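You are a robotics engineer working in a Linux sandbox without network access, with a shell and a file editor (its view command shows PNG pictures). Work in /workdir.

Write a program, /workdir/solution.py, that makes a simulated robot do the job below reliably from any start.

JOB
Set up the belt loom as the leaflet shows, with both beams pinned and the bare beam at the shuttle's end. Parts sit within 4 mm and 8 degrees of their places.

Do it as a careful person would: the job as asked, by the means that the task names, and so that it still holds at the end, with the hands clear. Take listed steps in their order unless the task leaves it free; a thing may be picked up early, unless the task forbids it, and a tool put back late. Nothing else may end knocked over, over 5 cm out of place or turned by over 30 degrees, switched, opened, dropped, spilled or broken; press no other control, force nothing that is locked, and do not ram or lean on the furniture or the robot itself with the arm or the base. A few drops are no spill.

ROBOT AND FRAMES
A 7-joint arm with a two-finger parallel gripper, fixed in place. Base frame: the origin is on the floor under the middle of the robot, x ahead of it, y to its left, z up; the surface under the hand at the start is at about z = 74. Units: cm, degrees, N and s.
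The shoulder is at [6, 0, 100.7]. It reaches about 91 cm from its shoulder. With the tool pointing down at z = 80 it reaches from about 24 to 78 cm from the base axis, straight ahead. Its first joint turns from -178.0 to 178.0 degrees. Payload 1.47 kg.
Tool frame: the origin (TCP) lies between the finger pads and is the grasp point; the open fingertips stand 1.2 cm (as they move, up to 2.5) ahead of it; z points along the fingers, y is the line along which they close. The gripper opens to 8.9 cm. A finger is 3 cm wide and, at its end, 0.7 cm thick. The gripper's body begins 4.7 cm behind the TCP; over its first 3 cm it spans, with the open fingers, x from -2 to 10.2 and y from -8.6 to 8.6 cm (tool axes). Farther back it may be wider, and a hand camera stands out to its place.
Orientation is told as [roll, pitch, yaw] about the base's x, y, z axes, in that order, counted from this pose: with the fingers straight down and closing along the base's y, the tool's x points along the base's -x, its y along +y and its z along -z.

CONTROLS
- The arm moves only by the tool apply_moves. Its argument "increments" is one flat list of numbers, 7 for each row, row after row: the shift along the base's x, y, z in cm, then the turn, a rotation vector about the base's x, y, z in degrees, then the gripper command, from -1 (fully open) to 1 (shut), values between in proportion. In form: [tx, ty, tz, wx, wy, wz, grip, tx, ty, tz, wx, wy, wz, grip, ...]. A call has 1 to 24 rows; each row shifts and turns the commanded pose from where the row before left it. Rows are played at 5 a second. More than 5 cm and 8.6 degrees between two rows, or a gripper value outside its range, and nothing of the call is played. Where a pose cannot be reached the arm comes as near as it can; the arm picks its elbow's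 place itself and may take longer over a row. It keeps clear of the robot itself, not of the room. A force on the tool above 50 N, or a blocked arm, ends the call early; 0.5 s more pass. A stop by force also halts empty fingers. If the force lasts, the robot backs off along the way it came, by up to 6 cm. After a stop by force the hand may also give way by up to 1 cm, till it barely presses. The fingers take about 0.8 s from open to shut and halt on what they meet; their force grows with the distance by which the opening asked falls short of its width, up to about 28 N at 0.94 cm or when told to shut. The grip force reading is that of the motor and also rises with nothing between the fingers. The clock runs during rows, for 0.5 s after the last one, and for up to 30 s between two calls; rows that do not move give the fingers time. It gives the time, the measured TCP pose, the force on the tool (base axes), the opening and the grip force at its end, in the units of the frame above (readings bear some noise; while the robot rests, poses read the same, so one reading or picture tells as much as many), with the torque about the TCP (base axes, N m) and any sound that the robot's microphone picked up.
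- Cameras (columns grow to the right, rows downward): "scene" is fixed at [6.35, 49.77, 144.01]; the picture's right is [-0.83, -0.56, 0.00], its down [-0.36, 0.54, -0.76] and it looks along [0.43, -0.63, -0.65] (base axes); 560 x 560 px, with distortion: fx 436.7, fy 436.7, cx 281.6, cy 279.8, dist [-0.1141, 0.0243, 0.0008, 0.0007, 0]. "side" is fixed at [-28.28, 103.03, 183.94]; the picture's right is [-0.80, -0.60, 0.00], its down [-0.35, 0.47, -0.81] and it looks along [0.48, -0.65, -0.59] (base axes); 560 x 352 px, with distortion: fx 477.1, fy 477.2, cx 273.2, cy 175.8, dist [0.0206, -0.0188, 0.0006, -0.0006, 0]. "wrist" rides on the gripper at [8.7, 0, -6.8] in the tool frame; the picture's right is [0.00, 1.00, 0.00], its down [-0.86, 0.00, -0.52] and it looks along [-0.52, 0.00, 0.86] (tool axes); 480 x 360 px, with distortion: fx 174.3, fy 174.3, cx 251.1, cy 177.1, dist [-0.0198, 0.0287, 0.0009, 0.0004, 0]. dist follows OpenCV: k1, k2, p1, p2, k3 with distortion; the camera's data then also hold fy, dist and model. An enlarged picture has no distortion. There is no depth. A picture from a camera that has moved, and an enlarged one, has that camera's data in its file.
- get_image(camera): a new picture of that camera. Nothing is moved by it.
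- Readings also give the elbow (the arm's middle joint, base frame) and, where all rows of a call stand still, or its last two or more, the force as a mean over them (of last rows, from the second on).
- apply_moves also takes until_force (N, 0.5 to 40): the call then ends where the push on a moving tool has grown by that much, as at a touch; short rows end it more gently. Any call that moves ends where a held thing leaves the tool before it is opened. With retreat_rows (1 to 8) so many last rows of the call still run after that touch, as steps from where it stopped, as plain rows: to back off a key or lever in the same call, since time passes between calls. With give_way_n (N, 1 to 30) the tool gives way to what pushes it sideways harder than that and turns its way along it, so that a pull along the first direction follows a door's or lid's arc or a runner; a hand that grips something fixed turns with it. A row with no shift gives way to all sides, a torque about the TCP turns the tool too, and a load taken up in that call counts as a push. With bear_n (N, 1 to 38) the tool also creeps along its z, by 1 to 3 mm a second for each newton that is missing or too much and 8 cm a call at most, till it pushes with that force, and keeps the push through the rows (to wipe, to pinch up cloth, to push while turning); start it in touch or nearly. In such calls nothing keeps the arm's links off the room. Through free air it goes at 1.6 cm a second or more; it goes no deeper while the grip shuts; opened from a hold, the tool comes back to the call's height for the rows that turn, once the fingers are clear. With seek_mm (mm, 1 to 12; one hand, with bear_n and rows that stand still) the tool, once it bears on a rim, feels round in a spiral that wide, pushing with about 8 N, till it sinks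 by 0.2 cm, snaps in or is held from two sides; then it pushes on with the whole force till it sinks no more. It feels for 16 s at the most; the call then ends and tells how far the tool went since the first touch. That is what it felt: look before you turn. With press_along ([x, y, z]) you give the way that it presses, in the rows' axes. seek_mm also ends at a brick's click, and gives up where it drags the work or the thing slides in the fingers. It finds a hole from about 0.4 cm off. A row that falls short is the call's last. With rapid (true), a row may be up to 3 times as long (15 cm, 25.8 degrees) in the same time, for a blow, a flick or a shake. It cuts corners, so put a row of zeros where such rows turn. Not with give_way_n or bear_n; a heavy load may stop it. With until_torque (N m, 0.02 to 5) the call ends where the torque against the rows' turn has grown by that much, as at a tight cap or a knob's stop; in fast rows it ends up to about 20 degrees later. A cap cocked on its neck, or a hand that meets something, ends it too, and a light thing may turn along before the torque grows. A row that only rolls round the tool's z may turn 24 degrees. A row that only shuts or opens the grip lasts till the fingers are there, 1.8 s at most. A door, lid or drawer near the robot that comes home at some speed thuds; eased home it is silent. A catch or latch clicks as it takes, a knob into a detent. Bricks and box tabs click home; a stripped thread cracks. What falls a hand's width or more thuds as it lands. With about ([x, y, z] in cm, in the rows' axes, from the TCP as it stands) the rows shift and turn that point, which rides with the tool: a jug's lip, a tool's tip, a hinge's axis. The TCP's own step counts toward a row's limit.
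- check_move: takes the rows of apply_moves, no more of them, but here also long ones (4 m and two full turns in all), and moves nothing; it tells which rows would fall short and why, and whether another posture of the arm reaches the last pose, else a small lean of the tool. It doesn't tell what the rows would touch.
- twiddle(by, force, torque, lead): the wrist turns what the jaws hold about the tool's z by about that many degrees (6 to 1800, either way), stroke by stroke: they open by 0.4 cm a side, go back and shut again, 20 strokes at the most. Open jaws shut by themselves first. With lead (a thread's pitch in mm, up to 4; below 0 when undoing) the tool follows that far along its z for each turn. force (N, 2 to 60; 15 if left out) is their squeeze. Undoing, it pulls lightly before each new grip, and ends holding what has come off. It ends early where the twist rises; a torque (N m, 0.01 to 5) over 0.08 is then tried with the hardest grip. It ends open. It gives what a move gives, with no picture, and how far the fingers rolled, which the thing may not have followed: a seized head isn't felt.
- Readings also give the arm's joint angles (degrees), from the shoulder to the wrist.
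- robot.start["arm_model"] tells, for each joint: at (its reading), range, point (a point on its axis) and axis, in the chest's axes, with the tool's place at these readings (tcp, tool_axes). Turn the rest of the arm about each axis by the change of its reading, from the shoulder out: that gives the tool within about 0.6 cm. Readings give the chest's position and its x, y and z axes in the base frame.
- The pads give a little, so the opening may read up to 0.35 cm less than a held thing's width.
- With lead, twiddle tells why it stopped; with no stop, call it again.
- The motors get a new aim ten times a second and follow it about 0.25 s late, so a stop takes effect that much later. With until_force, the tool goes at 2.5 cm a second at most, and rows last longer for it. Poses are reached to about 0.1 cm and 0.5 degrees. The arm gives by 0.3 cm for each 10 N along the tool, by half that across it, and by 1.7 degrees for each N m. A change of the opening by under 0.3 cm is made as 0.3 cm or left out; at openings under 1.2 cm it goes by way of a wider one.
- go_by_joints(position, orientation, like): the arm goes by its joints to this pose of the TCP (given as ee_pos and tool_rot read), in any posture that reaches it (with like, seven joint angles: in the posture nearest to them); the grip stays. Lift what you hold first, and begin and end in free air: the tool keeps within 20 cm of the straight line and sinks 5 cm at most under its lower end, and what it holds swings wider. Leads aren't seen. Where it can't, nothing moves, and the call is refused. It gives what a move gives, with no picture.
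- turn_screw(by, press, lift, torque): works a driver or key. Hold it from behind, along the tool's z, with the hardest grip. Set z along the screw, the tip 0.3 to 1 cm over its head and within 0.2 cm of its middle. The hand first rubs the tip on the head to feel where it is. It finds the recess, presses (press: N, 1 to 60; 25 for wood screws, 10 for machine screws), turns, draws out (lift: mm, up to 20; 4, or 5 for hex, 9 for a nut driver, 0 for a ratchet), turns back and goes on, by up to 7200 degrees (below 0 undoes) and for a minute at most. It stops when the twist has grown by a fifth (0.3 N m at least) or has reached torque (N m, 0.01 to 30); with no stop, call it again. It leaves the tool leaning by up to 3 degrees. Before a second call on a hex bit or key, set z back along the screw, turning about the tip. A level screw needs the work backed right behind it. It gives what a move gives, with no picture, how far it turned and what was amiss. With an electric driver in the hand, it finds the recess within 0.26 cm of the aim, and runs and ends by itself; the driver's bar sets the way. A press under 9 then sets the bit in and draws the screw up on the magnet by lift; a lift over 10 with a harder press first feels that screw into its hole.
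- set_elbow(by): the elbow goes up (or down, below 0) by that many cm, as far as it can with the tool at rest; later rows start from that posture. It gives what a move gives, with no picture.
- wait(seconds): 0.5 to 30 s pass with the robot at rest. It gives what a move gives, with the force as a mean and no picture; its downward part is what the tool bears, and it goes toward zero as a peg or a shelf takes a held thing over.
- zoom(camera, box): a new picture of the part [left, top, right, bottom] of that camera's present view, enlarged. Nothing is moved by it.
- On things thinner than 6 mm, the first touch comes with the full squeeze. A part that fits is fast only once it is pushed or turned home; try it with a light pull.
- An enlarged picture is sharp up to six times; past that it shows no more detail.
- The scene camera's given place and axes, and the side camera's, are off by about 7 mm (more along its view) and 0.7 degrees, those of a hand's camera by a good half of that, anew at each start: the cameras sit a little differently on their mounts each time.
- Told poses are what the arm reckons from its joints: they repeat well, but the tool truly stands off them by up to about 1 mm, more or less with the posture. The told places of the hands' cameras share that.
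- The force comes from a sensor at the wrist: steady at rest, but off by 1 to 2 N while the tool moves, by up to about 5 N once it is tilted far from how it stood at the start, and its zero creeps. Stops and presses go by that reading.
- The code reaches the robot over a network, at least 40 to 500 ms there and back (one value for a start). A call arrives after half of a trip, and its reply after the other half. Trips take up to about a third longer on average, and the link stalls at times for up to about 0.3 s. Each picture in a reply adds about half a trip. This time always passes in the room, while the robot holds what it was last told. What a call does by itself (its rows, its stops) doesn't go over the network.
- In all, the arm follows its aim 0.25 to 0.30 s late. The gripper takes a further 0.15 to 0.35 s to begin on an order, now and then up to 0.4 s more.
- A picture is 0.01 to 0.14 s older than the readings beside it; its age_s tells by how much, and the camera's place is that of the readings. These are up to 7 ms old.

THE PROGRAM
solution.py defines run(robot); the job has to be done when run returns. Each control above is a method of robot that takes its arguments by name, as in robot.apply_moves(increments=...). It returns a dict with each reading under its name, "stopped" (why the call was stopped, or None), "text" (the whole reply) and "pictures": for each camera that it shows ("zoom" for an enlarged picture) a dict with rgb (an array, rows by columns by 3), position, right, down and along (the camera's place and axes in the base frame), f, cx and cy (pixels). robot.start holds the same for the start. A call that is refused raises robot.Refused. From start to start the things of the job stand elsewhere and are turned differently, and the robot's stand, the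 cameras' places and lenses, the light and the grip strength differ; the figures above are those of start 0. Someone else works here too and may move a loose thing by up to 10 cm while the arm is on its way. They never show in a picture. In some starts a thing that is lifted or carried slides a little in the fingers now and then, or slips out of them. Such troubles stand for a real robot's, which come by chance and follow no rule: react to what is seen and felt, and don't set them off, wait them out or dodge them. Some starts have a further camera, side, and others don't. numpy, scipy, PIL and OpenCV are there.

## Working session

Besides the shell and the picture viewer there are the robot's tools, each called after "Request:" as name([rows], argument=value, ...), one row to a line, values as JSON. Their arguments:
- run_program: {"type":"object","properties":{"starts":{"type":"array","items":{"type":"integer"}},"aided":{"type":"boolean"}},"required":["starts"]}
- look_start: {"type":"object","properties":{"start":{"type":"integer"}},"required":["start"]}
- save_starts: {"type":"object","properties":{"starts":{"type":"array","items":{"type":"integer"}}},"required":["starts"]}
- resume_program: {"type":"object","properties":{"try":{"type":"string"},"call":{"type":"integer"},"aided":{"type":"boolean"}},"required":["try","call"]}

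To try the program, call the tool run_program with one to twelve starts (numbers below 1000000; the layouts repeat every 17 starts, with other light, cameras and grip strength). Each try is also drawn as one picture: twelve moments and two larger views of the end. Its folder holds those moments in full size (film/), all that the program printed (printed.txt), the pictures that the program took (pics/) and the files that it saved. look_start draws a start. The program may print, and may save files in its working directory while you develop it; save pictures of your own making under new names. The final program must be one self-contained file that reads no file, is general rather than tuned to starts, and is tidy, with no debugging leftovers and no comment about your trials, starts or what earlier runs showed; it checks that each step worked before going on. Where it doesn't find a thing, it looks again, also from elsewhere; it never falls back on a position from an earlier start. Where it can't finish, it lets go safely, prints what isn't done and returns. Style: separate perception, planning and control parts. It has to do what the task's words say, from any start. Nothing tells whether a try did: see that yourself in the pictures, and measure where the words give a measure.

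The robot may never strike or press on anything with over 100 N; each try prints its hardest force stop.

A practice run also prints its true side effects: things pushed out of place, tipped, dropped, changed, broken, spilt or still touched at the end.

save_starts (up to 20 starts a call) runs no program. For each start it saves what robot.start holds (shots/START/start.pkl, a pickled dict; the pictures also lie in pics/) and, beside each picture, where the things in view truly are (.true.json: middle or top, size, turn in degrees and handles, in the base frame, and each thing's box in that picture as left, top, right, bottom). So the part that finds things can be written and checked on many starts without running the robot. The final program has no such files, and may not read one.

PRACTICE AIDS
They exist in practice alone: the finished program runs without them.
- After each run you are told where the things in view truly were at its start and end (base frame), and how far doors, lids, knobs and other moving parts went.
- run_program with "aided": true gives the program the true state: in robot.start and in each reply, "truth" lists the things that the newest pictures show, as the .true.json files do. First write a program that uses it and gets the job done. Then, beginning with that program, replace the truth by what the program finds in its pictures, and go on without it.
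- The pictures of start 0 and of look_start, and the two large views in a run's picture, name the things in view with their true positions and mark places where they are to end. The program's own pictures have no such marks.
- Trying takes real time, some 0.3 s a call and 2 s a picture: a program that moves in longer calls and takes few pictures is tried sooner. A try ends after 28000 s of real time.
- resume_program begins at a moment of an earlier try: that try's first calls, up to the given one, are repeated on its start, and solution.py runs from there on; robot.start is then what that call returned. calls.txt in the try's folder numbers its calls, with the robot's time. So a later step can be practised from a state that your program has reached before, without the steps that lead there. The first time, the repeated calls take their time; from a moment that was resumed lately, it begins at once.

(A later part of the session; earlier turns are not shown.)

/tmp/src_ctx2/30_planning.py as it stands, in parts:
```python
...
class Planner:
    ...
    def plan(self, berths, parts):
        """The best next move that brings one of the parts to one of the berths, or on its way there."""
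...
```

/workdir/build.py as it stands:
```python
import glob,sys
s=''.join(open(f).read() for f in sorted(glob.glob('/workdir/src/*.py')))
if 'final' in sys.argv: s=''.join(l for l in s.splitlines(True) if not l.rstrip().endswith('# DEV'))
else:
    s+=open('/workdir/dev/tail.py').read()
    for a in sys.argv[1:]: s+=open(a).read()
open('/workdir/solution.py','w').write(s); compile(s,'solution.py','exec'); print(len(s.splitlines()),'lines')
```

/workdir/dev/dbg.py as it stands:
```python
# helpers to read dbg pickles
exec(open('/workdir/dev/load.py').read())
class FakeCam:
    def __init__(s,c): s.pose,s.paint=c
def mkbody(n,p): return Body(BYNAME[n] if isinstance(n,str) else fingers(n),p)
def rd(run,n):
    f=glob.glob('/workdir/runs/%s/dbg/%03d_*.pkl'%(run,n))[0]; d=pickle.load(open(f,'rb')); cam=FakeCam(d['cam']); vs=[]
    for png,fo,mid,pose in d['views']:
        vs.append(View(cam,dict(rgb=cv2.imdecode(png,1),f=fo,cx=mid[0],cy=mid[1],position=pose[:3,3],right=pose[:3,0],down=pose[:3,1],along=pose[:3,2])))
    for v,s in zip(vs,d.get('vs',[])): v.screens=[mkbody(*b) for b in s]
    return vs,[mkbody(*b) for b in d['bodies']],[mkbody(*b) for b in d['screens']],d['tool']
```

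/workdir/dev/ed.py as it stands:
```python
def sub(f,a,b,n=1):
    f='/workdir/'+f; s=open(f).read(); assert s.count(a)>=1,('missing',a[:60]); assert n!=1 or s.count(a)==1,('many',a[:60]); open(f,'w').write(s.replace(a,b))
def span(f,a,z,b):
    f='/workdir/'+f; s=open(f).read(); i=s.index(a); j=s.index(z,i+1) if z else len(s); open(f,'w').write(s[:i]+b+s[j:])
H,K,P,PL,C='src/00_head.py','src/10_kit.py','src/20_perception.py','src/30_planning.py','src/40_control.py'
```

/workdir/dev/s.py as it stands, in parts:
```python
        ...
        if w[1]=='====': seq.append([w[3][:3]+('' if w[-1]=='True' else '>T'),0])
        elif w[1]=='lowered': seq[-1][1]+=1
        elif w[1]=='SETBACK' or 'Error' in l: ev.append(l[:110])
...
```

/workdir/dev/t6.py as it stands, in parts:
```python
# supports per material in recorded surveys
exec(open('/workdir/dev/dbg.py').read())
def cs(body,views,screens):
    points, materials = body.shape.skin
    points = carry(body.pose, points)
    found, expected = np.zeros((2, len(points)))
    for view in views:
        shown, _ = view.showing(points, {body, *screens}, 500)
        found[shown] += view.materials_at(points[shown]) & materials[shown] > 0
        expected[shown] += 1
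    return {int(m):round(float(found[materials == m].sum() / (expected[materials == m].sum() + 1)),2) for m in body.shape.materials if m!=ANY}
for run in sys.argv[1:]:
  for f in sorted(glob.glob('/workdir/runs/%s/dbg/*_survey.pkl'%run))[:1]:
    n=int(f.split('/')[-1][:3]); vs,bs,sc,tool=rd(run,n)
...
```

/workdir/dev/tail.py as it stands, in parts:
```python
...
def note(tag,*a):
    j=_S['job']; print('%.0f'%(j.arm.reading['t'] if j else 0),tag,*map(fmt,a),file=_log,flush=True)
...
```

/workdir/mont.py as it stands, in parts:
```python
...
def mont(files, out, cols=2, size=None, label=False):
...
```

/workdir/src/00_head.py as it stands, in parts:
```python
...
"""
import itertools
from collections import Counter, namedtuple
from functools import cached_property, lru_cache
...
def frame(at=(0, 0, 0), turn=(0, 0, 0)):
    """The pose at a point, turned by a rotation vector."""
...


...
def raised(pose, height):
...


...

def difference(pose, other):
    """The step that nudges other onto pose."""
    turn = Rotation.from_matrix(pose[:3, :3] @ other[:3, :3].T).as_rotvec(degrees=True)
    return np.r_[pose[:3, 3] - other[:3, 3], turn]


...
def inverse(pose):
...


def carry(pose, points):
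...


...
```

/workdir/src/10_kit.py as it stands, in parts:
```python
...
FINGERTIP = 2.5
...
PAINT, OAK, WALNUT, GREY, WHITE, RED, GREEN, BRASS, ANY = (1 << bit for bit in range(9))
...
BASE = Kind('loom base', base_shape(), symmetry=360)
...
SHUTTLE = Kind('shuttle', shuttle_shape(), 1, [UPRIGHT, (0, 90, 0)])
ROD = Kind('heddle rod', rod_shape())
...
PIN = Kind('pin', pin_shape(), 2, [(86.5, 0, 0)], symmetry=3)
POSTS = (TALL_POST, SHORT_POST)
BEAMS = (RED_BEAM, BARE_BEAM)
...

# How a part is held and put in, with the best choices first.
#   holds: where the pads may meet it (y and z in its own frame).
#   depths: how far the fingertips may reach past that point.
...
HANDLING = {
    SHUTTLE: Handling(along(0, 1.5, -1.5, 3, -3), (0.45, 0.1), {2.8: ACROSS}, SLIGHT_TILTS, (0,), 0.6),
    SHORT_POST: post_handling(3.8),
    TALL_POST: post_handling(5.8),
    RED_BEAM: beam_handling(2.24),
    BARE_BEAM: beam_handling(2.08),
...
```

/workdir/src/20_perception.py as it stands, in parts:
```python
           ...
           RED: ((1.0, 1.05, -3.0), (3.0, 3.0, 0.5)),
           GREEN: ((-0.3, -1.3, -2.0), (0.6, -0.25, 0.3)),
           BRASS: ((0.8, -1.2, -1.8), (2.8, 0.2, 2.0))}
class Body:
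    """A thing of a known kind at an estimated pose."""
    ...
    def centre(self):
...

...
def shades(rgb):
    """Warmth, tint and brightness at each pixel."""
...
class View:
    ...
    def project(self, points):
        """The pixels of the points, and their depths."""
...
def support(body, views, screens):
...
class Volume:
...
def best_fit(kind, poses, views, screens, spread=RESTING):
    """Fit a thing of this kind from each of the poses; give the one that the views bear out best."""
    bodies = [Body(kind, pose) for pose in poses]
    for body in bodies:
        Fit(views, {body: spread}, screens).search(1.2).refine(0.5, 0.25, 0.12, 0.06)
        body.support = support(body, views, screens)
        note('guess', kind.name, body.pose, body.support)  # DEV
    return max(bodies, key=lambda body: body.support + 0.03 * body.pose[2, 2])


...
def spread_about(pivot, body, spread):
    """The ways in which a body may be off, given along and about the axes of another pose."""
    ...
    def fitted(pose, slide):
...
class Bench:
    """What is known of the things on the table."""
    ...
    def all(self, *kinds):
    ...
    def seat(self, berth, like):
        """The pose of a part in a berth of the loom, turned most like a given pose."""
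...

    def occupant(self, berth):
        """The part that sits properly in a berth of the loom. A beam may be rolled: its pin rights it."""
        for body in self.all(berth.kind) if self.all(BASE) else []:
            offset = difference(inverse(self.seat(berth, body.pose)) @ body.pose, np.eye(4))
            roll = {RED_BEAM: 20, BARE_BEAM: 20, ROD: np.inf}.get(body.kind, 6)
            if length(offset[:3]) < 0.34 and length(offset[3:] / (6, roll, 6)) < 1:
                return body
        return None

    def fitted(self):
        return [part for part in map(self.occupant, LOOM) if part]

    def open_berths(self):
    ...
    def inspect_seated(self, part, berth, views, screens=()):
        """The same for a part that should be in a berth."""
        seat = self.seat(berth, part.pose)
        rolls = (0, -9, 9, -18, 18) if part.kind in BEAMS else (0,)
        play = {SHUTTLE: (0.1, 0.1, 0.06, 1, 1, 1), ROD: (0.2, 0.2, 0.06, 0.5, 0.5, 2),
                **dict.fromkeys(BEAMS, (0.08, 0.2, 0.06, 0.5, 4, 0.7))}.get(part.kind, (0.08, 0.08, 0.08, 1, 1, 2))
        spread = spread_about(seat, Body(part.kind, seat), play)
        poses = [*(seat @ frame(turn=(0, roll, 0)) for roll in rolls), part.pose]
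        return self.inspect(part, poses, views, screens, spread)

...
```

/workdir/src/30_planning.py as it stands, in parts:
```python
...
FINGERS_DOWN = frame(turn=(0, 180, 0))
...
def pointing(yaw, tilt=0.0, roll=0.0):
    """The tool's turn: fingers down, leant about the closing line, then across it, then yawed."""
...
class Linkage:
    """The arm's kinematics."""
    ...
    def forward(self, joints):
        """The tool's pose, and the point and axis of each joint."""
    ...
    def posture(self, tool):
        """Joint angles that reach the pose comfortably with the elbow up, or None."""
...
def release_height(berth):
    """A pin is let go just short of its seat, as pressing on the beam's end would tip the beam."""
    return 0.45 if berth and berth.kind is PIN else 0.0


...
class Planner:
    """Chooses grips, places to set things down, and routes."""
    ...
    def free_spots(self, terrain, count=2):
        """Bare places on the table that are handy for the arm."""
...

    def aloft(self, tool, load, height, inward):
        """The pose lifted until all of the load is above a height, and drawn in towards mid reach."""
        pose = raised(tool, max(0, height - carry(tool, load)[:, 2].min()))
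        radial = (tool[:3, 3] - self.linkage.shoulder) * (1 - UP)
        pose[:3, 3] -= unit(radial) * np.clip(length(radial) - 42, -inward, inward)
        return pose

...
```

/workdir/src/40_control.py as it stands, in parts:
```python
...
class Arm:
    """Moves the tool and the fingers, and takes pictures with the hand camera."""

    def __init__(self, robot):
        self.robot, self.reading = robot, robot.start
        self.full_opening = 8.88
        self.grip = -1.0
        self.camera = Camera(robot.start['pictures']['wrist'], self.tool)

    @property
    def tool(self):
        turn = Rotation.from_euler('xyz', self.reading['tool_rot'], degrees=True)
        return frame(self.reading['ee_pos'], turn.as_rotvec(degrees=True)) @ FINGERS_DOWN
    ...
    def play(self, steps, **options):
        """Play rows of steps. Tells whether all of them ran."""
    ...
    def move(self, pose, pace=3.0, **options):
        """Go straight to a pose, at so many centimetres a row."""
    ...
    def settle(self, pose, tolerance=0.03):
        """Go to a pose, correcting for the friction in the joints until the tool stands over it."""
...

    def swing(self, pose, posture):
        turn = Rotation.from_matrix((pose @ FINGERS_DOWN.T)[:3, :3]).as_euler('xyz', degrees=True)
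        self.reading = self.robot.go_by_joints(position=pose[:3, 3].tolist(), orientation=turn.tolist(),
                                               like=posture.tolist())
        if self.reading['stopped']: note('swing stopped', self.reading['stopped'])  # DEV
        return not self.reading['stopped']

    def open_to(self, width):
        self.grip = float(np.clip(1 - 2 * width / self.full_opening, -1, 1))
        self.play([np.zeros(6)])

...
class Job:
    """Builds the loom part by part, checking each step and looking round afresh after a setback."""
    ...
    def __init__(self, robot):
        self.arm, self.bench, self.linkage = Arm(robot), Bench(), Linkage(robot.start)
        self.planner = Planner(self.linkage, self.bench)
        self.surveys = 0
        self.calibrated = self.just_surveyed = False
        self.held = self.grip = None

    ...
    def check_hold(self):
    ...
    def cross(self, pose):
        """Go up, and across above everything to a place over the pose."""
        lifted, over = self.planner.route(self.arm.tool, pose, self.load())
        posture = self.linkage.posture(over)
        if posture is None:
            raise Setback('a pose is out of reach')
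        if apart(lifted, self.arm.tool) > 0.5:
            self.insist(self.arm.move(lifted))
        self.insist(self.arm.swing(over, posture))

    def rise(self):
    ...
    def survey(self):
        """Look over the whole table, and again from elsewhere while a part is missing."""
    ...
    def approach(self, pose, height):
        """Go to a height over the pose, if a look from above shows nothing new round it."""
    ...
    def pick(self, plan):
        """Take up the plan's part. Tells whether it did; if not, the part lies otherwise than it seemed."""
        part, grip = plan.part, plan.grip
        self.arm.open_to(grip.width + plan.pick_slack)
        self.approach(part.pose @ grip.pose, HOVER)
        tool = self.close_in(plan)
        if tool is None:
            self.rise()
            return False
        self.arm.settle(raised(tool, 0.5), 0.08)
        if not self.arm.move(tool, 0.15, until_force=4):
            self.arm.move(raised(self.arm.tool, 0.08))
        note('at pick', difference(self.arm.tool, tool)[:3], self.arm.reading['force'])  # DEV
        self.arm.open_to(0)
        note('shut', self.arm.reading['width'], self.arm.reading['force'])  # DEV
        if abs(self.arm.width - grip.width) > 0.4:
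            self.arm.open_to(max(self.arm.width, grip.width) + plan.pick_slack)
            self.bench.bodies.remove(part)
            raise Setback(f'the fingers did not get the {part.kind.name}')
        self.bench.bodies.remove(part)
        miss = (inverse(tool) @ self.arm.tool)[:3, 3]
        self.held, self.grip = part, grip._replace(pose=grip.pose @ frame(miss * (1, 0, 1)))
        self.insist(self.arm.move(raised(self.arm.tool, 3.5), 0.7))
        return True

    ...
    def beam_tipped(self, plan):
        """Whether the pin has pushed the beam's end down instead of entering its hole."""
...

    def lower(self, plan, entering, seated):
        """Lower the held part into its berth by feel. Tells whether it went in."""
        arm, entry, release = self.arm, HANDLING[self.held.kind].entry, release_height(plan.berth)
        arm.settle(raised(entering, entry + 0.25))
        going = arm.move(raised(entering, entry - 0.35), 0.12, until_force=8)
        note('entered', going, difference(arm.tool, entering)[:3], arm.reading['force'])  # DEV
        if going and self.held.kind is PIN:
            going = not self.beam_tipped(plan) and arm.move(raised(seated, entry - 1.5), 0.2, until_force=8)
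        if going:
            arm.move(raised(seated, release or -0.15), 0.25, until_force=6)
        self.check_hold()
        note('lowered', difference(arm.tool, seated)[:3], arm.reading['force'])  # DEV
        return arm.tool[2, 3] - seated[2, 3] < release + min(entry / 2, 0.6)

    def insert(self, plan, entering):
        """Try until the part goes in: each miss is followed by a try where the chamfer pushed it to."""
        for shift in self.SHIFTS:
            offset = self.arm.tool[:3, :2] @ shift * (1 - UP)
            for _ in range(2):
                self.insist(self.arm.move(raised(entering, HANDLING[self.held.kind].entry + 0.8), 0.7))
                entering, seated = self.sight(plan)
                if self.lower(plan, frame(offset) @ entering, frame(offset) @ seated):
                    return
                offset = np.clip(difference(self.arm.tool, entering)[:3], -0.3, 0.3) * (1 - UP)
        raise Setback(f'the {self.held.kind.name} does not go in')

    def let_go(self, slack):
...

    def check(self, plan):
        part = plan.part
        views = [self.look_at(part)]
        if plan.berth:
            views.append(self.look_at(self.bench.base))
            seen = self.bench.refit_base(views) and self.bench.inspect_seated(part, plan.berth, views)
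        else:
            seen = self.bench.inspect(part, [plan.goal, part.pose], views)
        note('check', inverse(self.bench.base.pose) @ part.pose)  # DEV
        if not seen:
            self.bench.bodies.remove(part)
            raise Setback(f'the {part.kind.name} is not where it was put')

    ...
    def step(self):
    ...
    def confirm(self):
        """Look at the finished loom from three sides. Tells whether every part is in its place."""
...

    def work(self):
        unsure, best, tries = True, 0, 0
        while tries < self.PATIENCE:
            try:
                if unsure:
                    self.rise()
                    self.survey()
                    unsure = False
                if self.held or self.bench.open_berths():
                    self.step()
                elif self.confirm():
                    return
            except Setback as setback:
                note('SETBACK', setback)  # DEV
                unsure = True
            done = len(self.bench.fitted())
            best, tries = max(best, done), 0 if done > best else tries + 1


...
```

```bash
cd /workdir && cat dev/load.py; cat > /tmp/q.py <<'EOF'
exec(open('/workdir/dev/dbg.py').read())
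ims=[]
for run in ('009_start39','009_start36'):
    vs,bs,sc,tool=rd(run,1); b=[b for b in bs if b.kind is SHUTTLE][0]
    for v in vs:
        p=v.project(b.centre[None])[0][0].astype(int)
        if np.all(p>40) and np.all(p<v.size-40):
            crop=lambda im:cv2.resize(im[p[1]-40:p[1]+40,p[0]-40:p[0]+40],None,fx=3,fy=3,interpolation=cv2.INTER_NEAREST)
            m=v.rgb.copy(); m[v.materials&OAK>0]=(255,160,0); m[v.materials&GREEN>0]=(0,255,0); m[v.materials&PAINT>0]=(0,0,255)
            q=v.project(carry(b.pose,np.array([[0,0,1.17]])))[0][0].round().astype(int)
            print(run,(shades(v.rgb)-v.camera.paint)[q[1],q[0]].round(2), v.rgb.shape)
            ims+= [crop(v.rgb),crop(m)]
mont(ims,'/tmp/a.png',6,240)
EOF
python3 /tmp/q.py
```

```text
import glob,pickle,time,sys,os
os.environ.setdefault('OPENBLAS_NUM_THREADS','1'); os.environ.setdefault('OMP_NUM_THREADS','1')
sys.path.insert(0,'/workdir')
for _f in sorted(glob.glob('/workdir/src/*.py')): exec(compile(open(_f).read(),_f,'exec'))
cv2.setNumThreads(1)
from mont import mont
from PIL import Image
def fmt(a):
    if isinstance(a,np.ndarray) and a.shape==(4,4): return '[%.2f %.2f %.2f|%.1f %.1f %.1f]'%(*a[:3,3],*Rotation.from_matrix(a[:3,:3]).as_euler('xyz',degrees=True))
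    if isinstance(a,(float,np.floating)): return '%.2f'%a
    if isinstance(a,(np.ndarray,tuple,list)): return '('+' '.join(fmt(x) for x in a)+')'
    return str(a)
VERB=set(os.environ.get('V','').split(','))
import warnings; warnings.filterwarnings('ignore',message='Gimbal')
def note(tag,*a):
    if tag in VERB or tag=='!': print(tag,*map(fmt,a))
def show(*a): pass
BYNAME={k.name:k for k in KINDS}
def overlay(view,bodies,screens=None,z=2):
    im=cv2.resize(view.rgb,None,fx=z,fy=z,interpolation=cv2.INTER_CUBIC)
    for b in bodies:
        t=Trace(b,view,bodies if screens is None else screens,.04)
        if t.count:
            o,c=t.nearest_edges()
            for p,oo,cc in zip(t.pixels,o,c): cv2.circle(im,tuple(int(round(a)) for a in (p+.5)*z-.5),1 if z>1 else 0,(0,255,0) if cc>0 and abs(oo)<t.reach/2 else (255,0,255),-1)
    return Image.fromarray(im)
def matpic(view):
    im=view.rgb//3
    for m,c in {PAINT:(0,70,90),GREY:(130,130,200),WHITE:(255,255,255),WALNUT:(255,60,160),BRASS:(255,255,0),OAK:(255,160,0),RED:(255,0,0),GREEN:(0,255,0)}.items(): im[(view.materials&m)>0]=c
    return Image.fromarray(im)
009_start39 [ 0.65 -0.02 -0.19] (358, 480, 3)
009_start39 [ 0.55 -0.16 -0.23] (358, 480, 3)
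009_start39 [ 0.27 -0.42 -0.38] (358, 480, 3)
009_start39 [ 0.57 -0.25 -0.8 ] (358, 480, 3)
009_start39 [ 0.6  -0.09 -0.21] (358, 480, 3)
009_start39 [ 0.34 -0.41 -0.5 ] (358, 480, 3)
009_start39 [ 0.66 -0.22 -0.3 ] (358, 480, 3)
009_start36 [ 0.78 -0.12 -0.33] (358, 480, 3)
009_start36 [ 0.63 -0.17 -0.34] (358, 480, 3)
009_start36 [ 0.13 -0.46 -0.52] (358, 480, 3)
009_start36 [ 0.54 -0.22 -0.42] (358, 480, 3)
009_start36 [ 0.57 -0.18 -0.28] (358, 480, 3)
009_start36 [ 0.27 -0.45 -0.7 ] (358, 480, 3)
009_start36 [ 0.47 -0.4  -0.52] (358, 480, 3)Traceback (most recent call last):
  File "/tmp/q.py", line 13, in <module>
    mont(ims,'/tmp/a.png',6,240)
    ~~~~^^^^^^^^^^^^^^^^^^^^^^^^
  File "/workdir/mont.py", line 5, in mont
    if size: ims=[i.resize((size,int(size*i.height/i.width)),Image.LANCZOS) for i in ims]
                                          ^^^^^^^^
AttributeError: 'numpy.ndarray' object has no attribute 'height'
```

View /tmp/a.png

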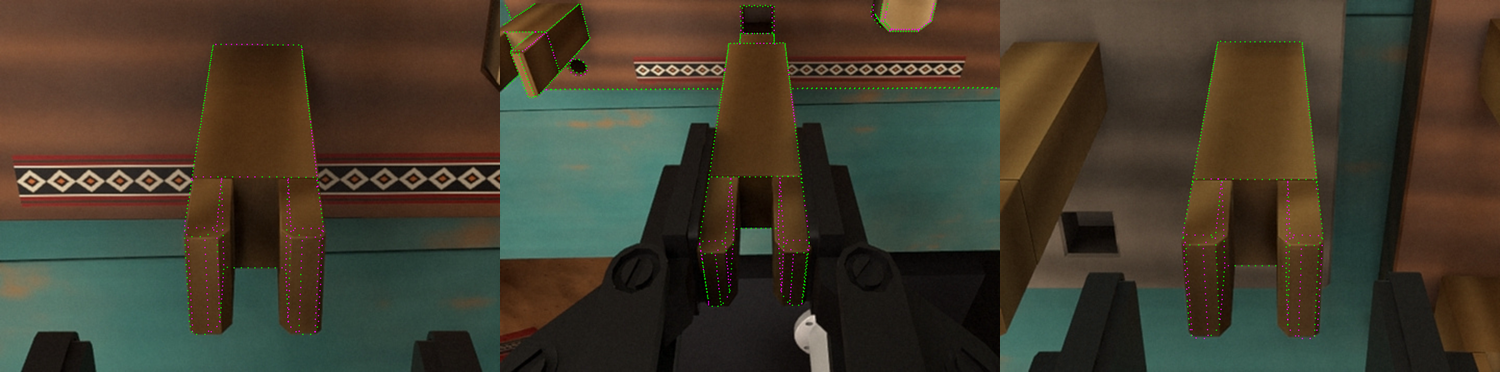

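```bash
cd /workdir && cat > /tmp/e.py <<'EOF'
exec(open('/workdir/dev/ed.py').read())
sub(P,"GREEN: ((-0.3, -1.3, -2.0), (0.6, -0.25, 0.3))","GREEN: ((-0.3, -1.3, -2.0), (0.72, -0.12, 0.3))")
EOF
python3 /tmp/e.py; K=shut python3 dev/t6.py 009_start35 009_start36 009_start37 009_start38 009_start39 009_start40; (X=1 python3 dev/t1.py 1 19 20 24 26 > /tmp/o1 & X=1 python3 dev/t1.py 27 30 31 32 33 > /tmp/o2; wait; cat /tmp/o1 /tmp/o2)
```

```text
009_start35 1 [('shutt', '0.74', {64: 0.61, 2: 0.81})]
009_start36 1 [('shutt', '0.70', {64: 0.54, 2: 0.58})]
009_start37 1 [('shutt', '0.75', {64: 0.61, 2: 0.73})]
009_start38 1 [('shutt', '0.79', {64: 0.6, 2: 0.67})]
009_start39 1 [('shutt', '0.77', {64: 0.51, 2: 0.68})]
009_start40 1 [('shutt', '0.76', {64: 0.5, 2: 0.71})]
1 loom  0.68 leafl 0.84 (0.32) post  0.59 (0.32) pin r 0.69 (0.28) red w 0.64 (0.00) bare  0.68 (0.30) shutt 0.60 (0.00) heddl 0.70 (0.32) tall  0.72  0.68 ERR 0.17 3.5 t0 (0.37) short 0.67  0.64  0.62  0.60 (0.42) pin 0.66  0.63 (0.14) 47s
19 loom  0.75 leafl 0.76 (0.42) post  0.55 (0.32) pin r 0.73 (0.22) red w 0.76 (0.06) bare  0.75 (0.36) shutt 0.73 (0.11) heddl 0.75 (0.25) tall  0.78  0.74 (0.39) short 0.73  0.70  0.69  0.69 (0.29) pin 0.81  0.74 (0.20) 42s
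20 loom  0.72 leafl 0.78 (0.30) post  0.58 (0.30) pin r 0.61 (0.25) red w 0.74 (0.00) bare  0.73 (0.19) shutt 0.66 (0.00) heddl 0.72 (0.31) tall  0.82  0.78 (0.39) short 0.73  0.72  0.70  0.68 (0.50) pin 0.77  0.77 (0.12) 40s
24 loom  0.77 leafl 0.80 (0.43) post  0.63 (0.35) pin r 0.66 (0.36) red w 0.77 (0.00) bare  0.75 (0.32) shutt 0.69 (0.15) heddl 0.70 ERR 0.40 0.1 t0 (0.29) tall  0.80  0.79 (0.47) short 0.75  0.74  0.69  0.67 (0.00) pin 0.69  0.68 (0.20) 41s
26 loom  0.78 leafl 0.83 (0.37) post  0.59 (0.34) pin r 0.74 (0.21) red w 0.79 (0.00) bare  0.75 (0.24) shutt 0.77 (0.00) heddl 0.75 (0.22) tall  0.78  0.76 (0.42) short 0.85  0.79  0.78  0.72 (0.19) pin 0.83  0.71 (0.23) 45s
27 loom  0.70 leafl 0.81 (0.30) post  0.60 (0.31) pin r 0.71 (0.32) red w 0.66 (0.00) bare  0.72 (0.22) shutt 0.59 (0.05) heddl 0.72 ERR 0.40 0.5 t0 (0.33) tall  0.74  0.69 (0.55) short 0.81  0.67  0.64  0.63 (0.31) pin 0.74  0.59 (0.20) 43s
30 loom  0.75 leafl 0.82 (0.40) post  0.61 (0.34) pin r 0.75 (0.26) red w 0.75 (0.01) bare  0.75 (0.26) shutt 0.69 (0.00) heddl 0.77 (0.24) tall  0.78  0.78 (0.37) short 0.76  0.75  0.71  0.69 (0.32) pin 0.82  0.77 (0.19) 45s
31 loom  0.68 leafl 0.71 (0.30) post  0.54 (0.32) pin r 0.68 (0.23) red w 0.59 (0.00) bare  0.65 (0.22) shutt 0.44 (0.04) heddl 0.71 ERR 0.38 0.3 t0 (0.31) tall  0.70  0.63 (0.37) short 0.67  0.61  0.57  0.46 (0.23) pin 0.61  0.60 (0.00) 43s
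32 loom  0.73 leafl 0.80 (0.34) post  0.59 (0.32) pin r 0.61 (0.35) red w 0.64 (0.00) bare  0.66 (0.29) shutt 0.54 (0.05) heddl 0.73 (0.34) tall  0.72  0.71 (0.41) short 0.67  0.64  0.60  0.55 ERR 0.12 8.7 t0 (0.22) pin 0.65  0.64 (0.21) 42s
33 loom  0.73 leafl 0.68 (0.42) post  0.59 (0.31) pin r 0.66 (0.29) red w 0.69 (0.00) bare  0.72 (0.28) shutt 0.63 (0.05) heddl 0.72 ERR 0.44 0.6 t0 (0.29) tall  0.79  0.76 (0.40) short 0.70  0.65  0.63 ERR 0.23 4.9 t0  0.48 (0.30) pin 0.65  0.55 (0.13) 52s
```

```bash
cd /workdir && cat > /tmp/e.py <<'EOF'
exec(open('/workdir/dev/ed.py').read())
# kit: play
sub(K,'''
# How a part is held and put in''','''
# How far off its seat a part that is home may be seen: along and about the seat's axes.
# A beam may be rolled, as its pin rights it.
PLAY = {SHUTTLE: (0.25, 0.25, 0.22, 2.5, 5, 3),
        **dict.fromkeys(POSTS, (0.3, 0.3, 0.35, 4, 4, 6)),
        **dict.fromkeys(BEAMS, (0.3, 0.5, 0.25, 2.5, 24, 2)),
        PIN: (0.45, 0.45, 0.3, 5, 5, 5),
        ROD: (0.3, 0.5, 0.25, 3, 5, 3)}

# How a part is held and put in''')
span(P,'    def occupant(self, berth):','    def fitted(self)','''    def occupant(self, berth):
        """The part that sits properly in a berth of the loom."""
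        for body in self.all(berth.kind) if self.all(BASE) else []:
            offset = difference(inverse(self.seat(berth, body.pose)) @ body.pose, np.eye(4))
            if np.all(abs(offset) < PLAY[body.kind]):
                return body
        return None

''')
span(P,'        play = {SHUTTLE: (0.1','        poses = [*(seat @ frame','''        spread = spread_about(seat, Body(part.kind, seat), np.minimum(np.divide(PLAY[part.kind], 3), 4))
''')
# rod roll normalisation
sub(P,'''        body.support = support(body, views, screens)
        note('guess\'''','''        if kind is ROD:
            body.pose = unrolled(body.pose)
        body.support = support(body, views, screens)
        note('guess\'''')
sub(H,'''def difference(pose, other):''','''def unrolled(pose):
    """The pose turned about its own y until its x is level."""
    return pose @ frame(turn=(0, np.degrees(np.arctan2(pose[2, 0], pose[2, 2])), 0))


def difference(pose, other):''')
sub(PL,"return 0.45 if berth","return 0.15 if berth")
# planner: bare pose
sub(PL,'''    def aloft(self, tool''','''    def blind_goal(self):
        """A tool pose with the fingertips just over bare table, for a part that is held anyhow."""
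        terrain = self.terrain()
        poses = [raised(frame(spot), FINGERTIP + 0.3) @ pointing(yaw)
                 for spot in self.free_spots(terrain) for yaw in range(0, 360, 90)]
        return min(poses, key=lambda pose: self.approach(pose, 3.0, terrain)[0])

    def aloft(self, tool''')
# control
sub(C,'''        self.robot, self.reading = robot, robot.start
        self.full_opening = 8.88
''','''        self.robot, self.reading = robot, robot.start
        self.linkage = Linkage(robot.start)
''')
sub(C,'''    """Moves the tool and the fingers, and takes pictures with the hand camera."""
''','''    """Moves the tool and the fingers, and takes pictures with the hand camera."""

    FULL_OPENING = 8.88
''')
sub(C,'full_opening','FULL_OPENING',0)
span(C,'    def swing(self, pose, posture):','    def open_to','''    def feel_for_hole(self):
        """Bear down lightly and feel round until what the hand holds sinks in."""
        self.play(np.zeros((2, 6)), bear_n=6, seek_mm=3, press_along=[0, 0, -1])

    def by_joints(self, pose, posture):
        turn = Rotation.from_matrix((pose @ FINGERS_DOWN.T)[:3, :3]).as_euler('xyz', degrees=True)
        self.reading = self.robot.go_by_joints(position=pose[:3, 3].tolist(), orientation=turn.tolist(),
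                                               like=posture.tolist())
        if self.reading['stopped']: note('swing stopped', self.reading['stopped'])  # DEV
        return not self.reading['stopped']

    def swing(self, pose, posture):
        """Go to a pose by the joints; in three legs, if the robot refuses to do it in one."""
        try:
            return self.by_joints(pose, posture)
        except self.robot.Refused:
            note('Error: refused')  # DEV
            legs = np.linspace(self.reading['joint angles'], posture, 4)[1:]
            return all(self.by_joints(self.linkage.forward(joints)[0], joints) for joints in legs)

''')
sub(C,'''        self.arm, self.bench, self.linkage = Arm(robot), Bench(), Linkage(robot.start)
        self.planner = Planner(self.linkage, self.bench)
        self.surveys = 0
''','''        self.arm, self.bench = Arm(robot), Bench()
        self.planner = Planner(self.arm.linkage, self.bench)
        self.troubles = (Setback, robot.Refused)
        self.surveys = self.fumbles = 0
''')
sub(C,"posture = self.linkage.posture(over)","posture = self.arm.linkage.posture(over)")
span(C,'    def lower(self, plan','    def insert(self','''    def lower(self, plan, entering, seated):
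        """Lower the held part into its berth by feel. Tells whether it went in."""
        arm, kind, release = self.arm, self.held.kind, release_height(plan.berth)
        entry = HANDLING[kind].entry
        home = seated[2, 3] + release + PLAY[kind][2]
        arm.settle(raised(entering, entry + 0.25))
        going = arm.move(raised(entering, entry - 0.35), 0.12, until_force=8)
        note('entered', going, difference(arm.tool, entering)[:3], arm.reading['force'])  # DEV
        if going and kind is PIN:
            going = not self.beam_tipped(plan) and arm.move(raised(seated, entry - 1.5), 0.2, until_force=8)
        if going:
            arm.move(raised(seated, release or -0.15), 0.25, until_force=6)
        self.check_hold()
        if kind in POSTS and home < arm.tool[2, 3] < home + entry:
            arm.feel_for_hole()
            note('seek', difference(arm.tool, seated)[:3])  # DEV
            self.check_hold()
        note('lowered', difference(arm.tool, seated)[:3], arm.reading['force'])  # DEV
        return arm.tool[2, 3] < home

''')
sub(C,'''    def check(self, plan):''','''    def set_aside(self):
        """Put the held part down on bare table by feel alone."""
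        goal = self.planner.blind_goal()
        self.cross(raised(goal, 2 * self.held.shape.radius))
        self.arm.move(goal, 0.5, until_force=4)
        self.check_hold()
        self.let_go(3.0)

    def check(self, plan):''')
sub(C,"        self.held, self.grip = part, grip._replace(pose=grip.pose @ frame(miss * (1, 0, 1)))\n","        self.held, self.grip = part, grip._replace(pose=grip.pose @ frame(miss * (1, 0, 1)))\n        self.fumbles = 0\n")
span(C,'    def work(self):',None,'''    def take_stock(self):
        """Get clear and look round. A part that would not go in twice is put down, to be taken anew."""
        self.rise()
        self.fumbles += 1
        if self.held and self.fumbles > 2:
            self.set_aside()
        self.survey()

    def work(self):
        """Build the loom. Gives None when it is done, or else the last setback."""
        unsure, best, tries, last = True, 0, 0, 'no headway was made'
        while tries < self.PATIENCE:
            try:
                if unsure:
                    self.take_stock()
                    unsure = False
                if self.held or self.bench.open_berths():
                    self.step()
                elif self.confirm():
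                    return None
            except self.troubles as trouble:
                note('SETBACK', trouble)  # DEV
                unsure, last = True, trouble
            done = len(self.bench.fitted())
            best, tries = max(best, done), 0 if done > best else tries + 1
        return last

    def give_up(self, reason):
        """Put down what is held, get clear and tell what is not done."""
        undone = Counter(berth.kind.name for berth in self.bench.open_berths())
        with contextlib.suppress(*self.troubles):
            self.rise()
            if self.held:
                self.set_aside()
        print(f'The loom is not finished, as {reason}. Not seen in place:',
              ', '.join(f'{count} x {name}' for name, count in undone.items()) or 'the last check failed')


def run(robot):
    job = Job(robot)
    reason = job.work()
    if reason:
        job.give_up(reason)
''')
sub(H,"import itertools\n","import contextlib\nimport itertools\n")
EOF
python3 /tmp/e.py; sed -i "s/elif w\[1\]=='lowered': seq\[-1\]\[1\]+=1/elif w[1]=='lowered': seq[-1][1]+=1\n        elif w[1]=='seek': seq[-1][0]+='~'/" dev/s.py; python3 build.py; grep -h lowered runs/009_start3[5-8]/log.txt | awk '{print $5}' | tr '\n' ' '
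```

```text
1896 lines
0.03) -0.03) 1.30) -0.02) 1.22) 1.22) -0.11) 1.29) 1.24) -0.08) -0.00) 0.03) 0.07) 0.01) 0.47) 0.48) 0.06) 0.06) -0.06) 0.05) -0.01) 1.33) 1.31) 1.37) -0.01) 0.08) 0.05) 0.07) 0.06) 0.51) 0.48) 0.06) -0.02) 1.34) 1.25) 1.29) 1.28) 1.35) 1.39) 1.28) -0.06) -0.05) 1.28) -0.02) -0.04) 0.01) -0.02) -0.01) 0.04) 0.43) 0.55) 0.01) 0.00) 1.32) -0.05) -0.04) -0.02) -0.08) 0.03) 0.05) 0.08) 0.01) 0.43) 0.48) 0.06) 
```

```bash
cd /workdir && cat > /tmp/e.py <<'EOF'
exec(open('/workdir/dev/ed.py').read())
span(C,'    def set_aside(self):','    def check(self','''    def set_aside(self):
        """Put the held part down by feel alone, on bare table if that can be reached."""
        goal = self.planner.blind_goal()
        with contextlib.suppress(*self.troubles):
            self.cross(raised(goal, 2 * self.held.shape.radius))
        if self.held:
            self.arm.move(raised(self.arm.tool, goal[2, 3] - self.arm.tool[2, 3]), 0.5, until_force=4)
            self.let_go(3.0)

''')
EOF
python3 /tmp/e.py; python3 build.py
```

```text
1897 lines
```

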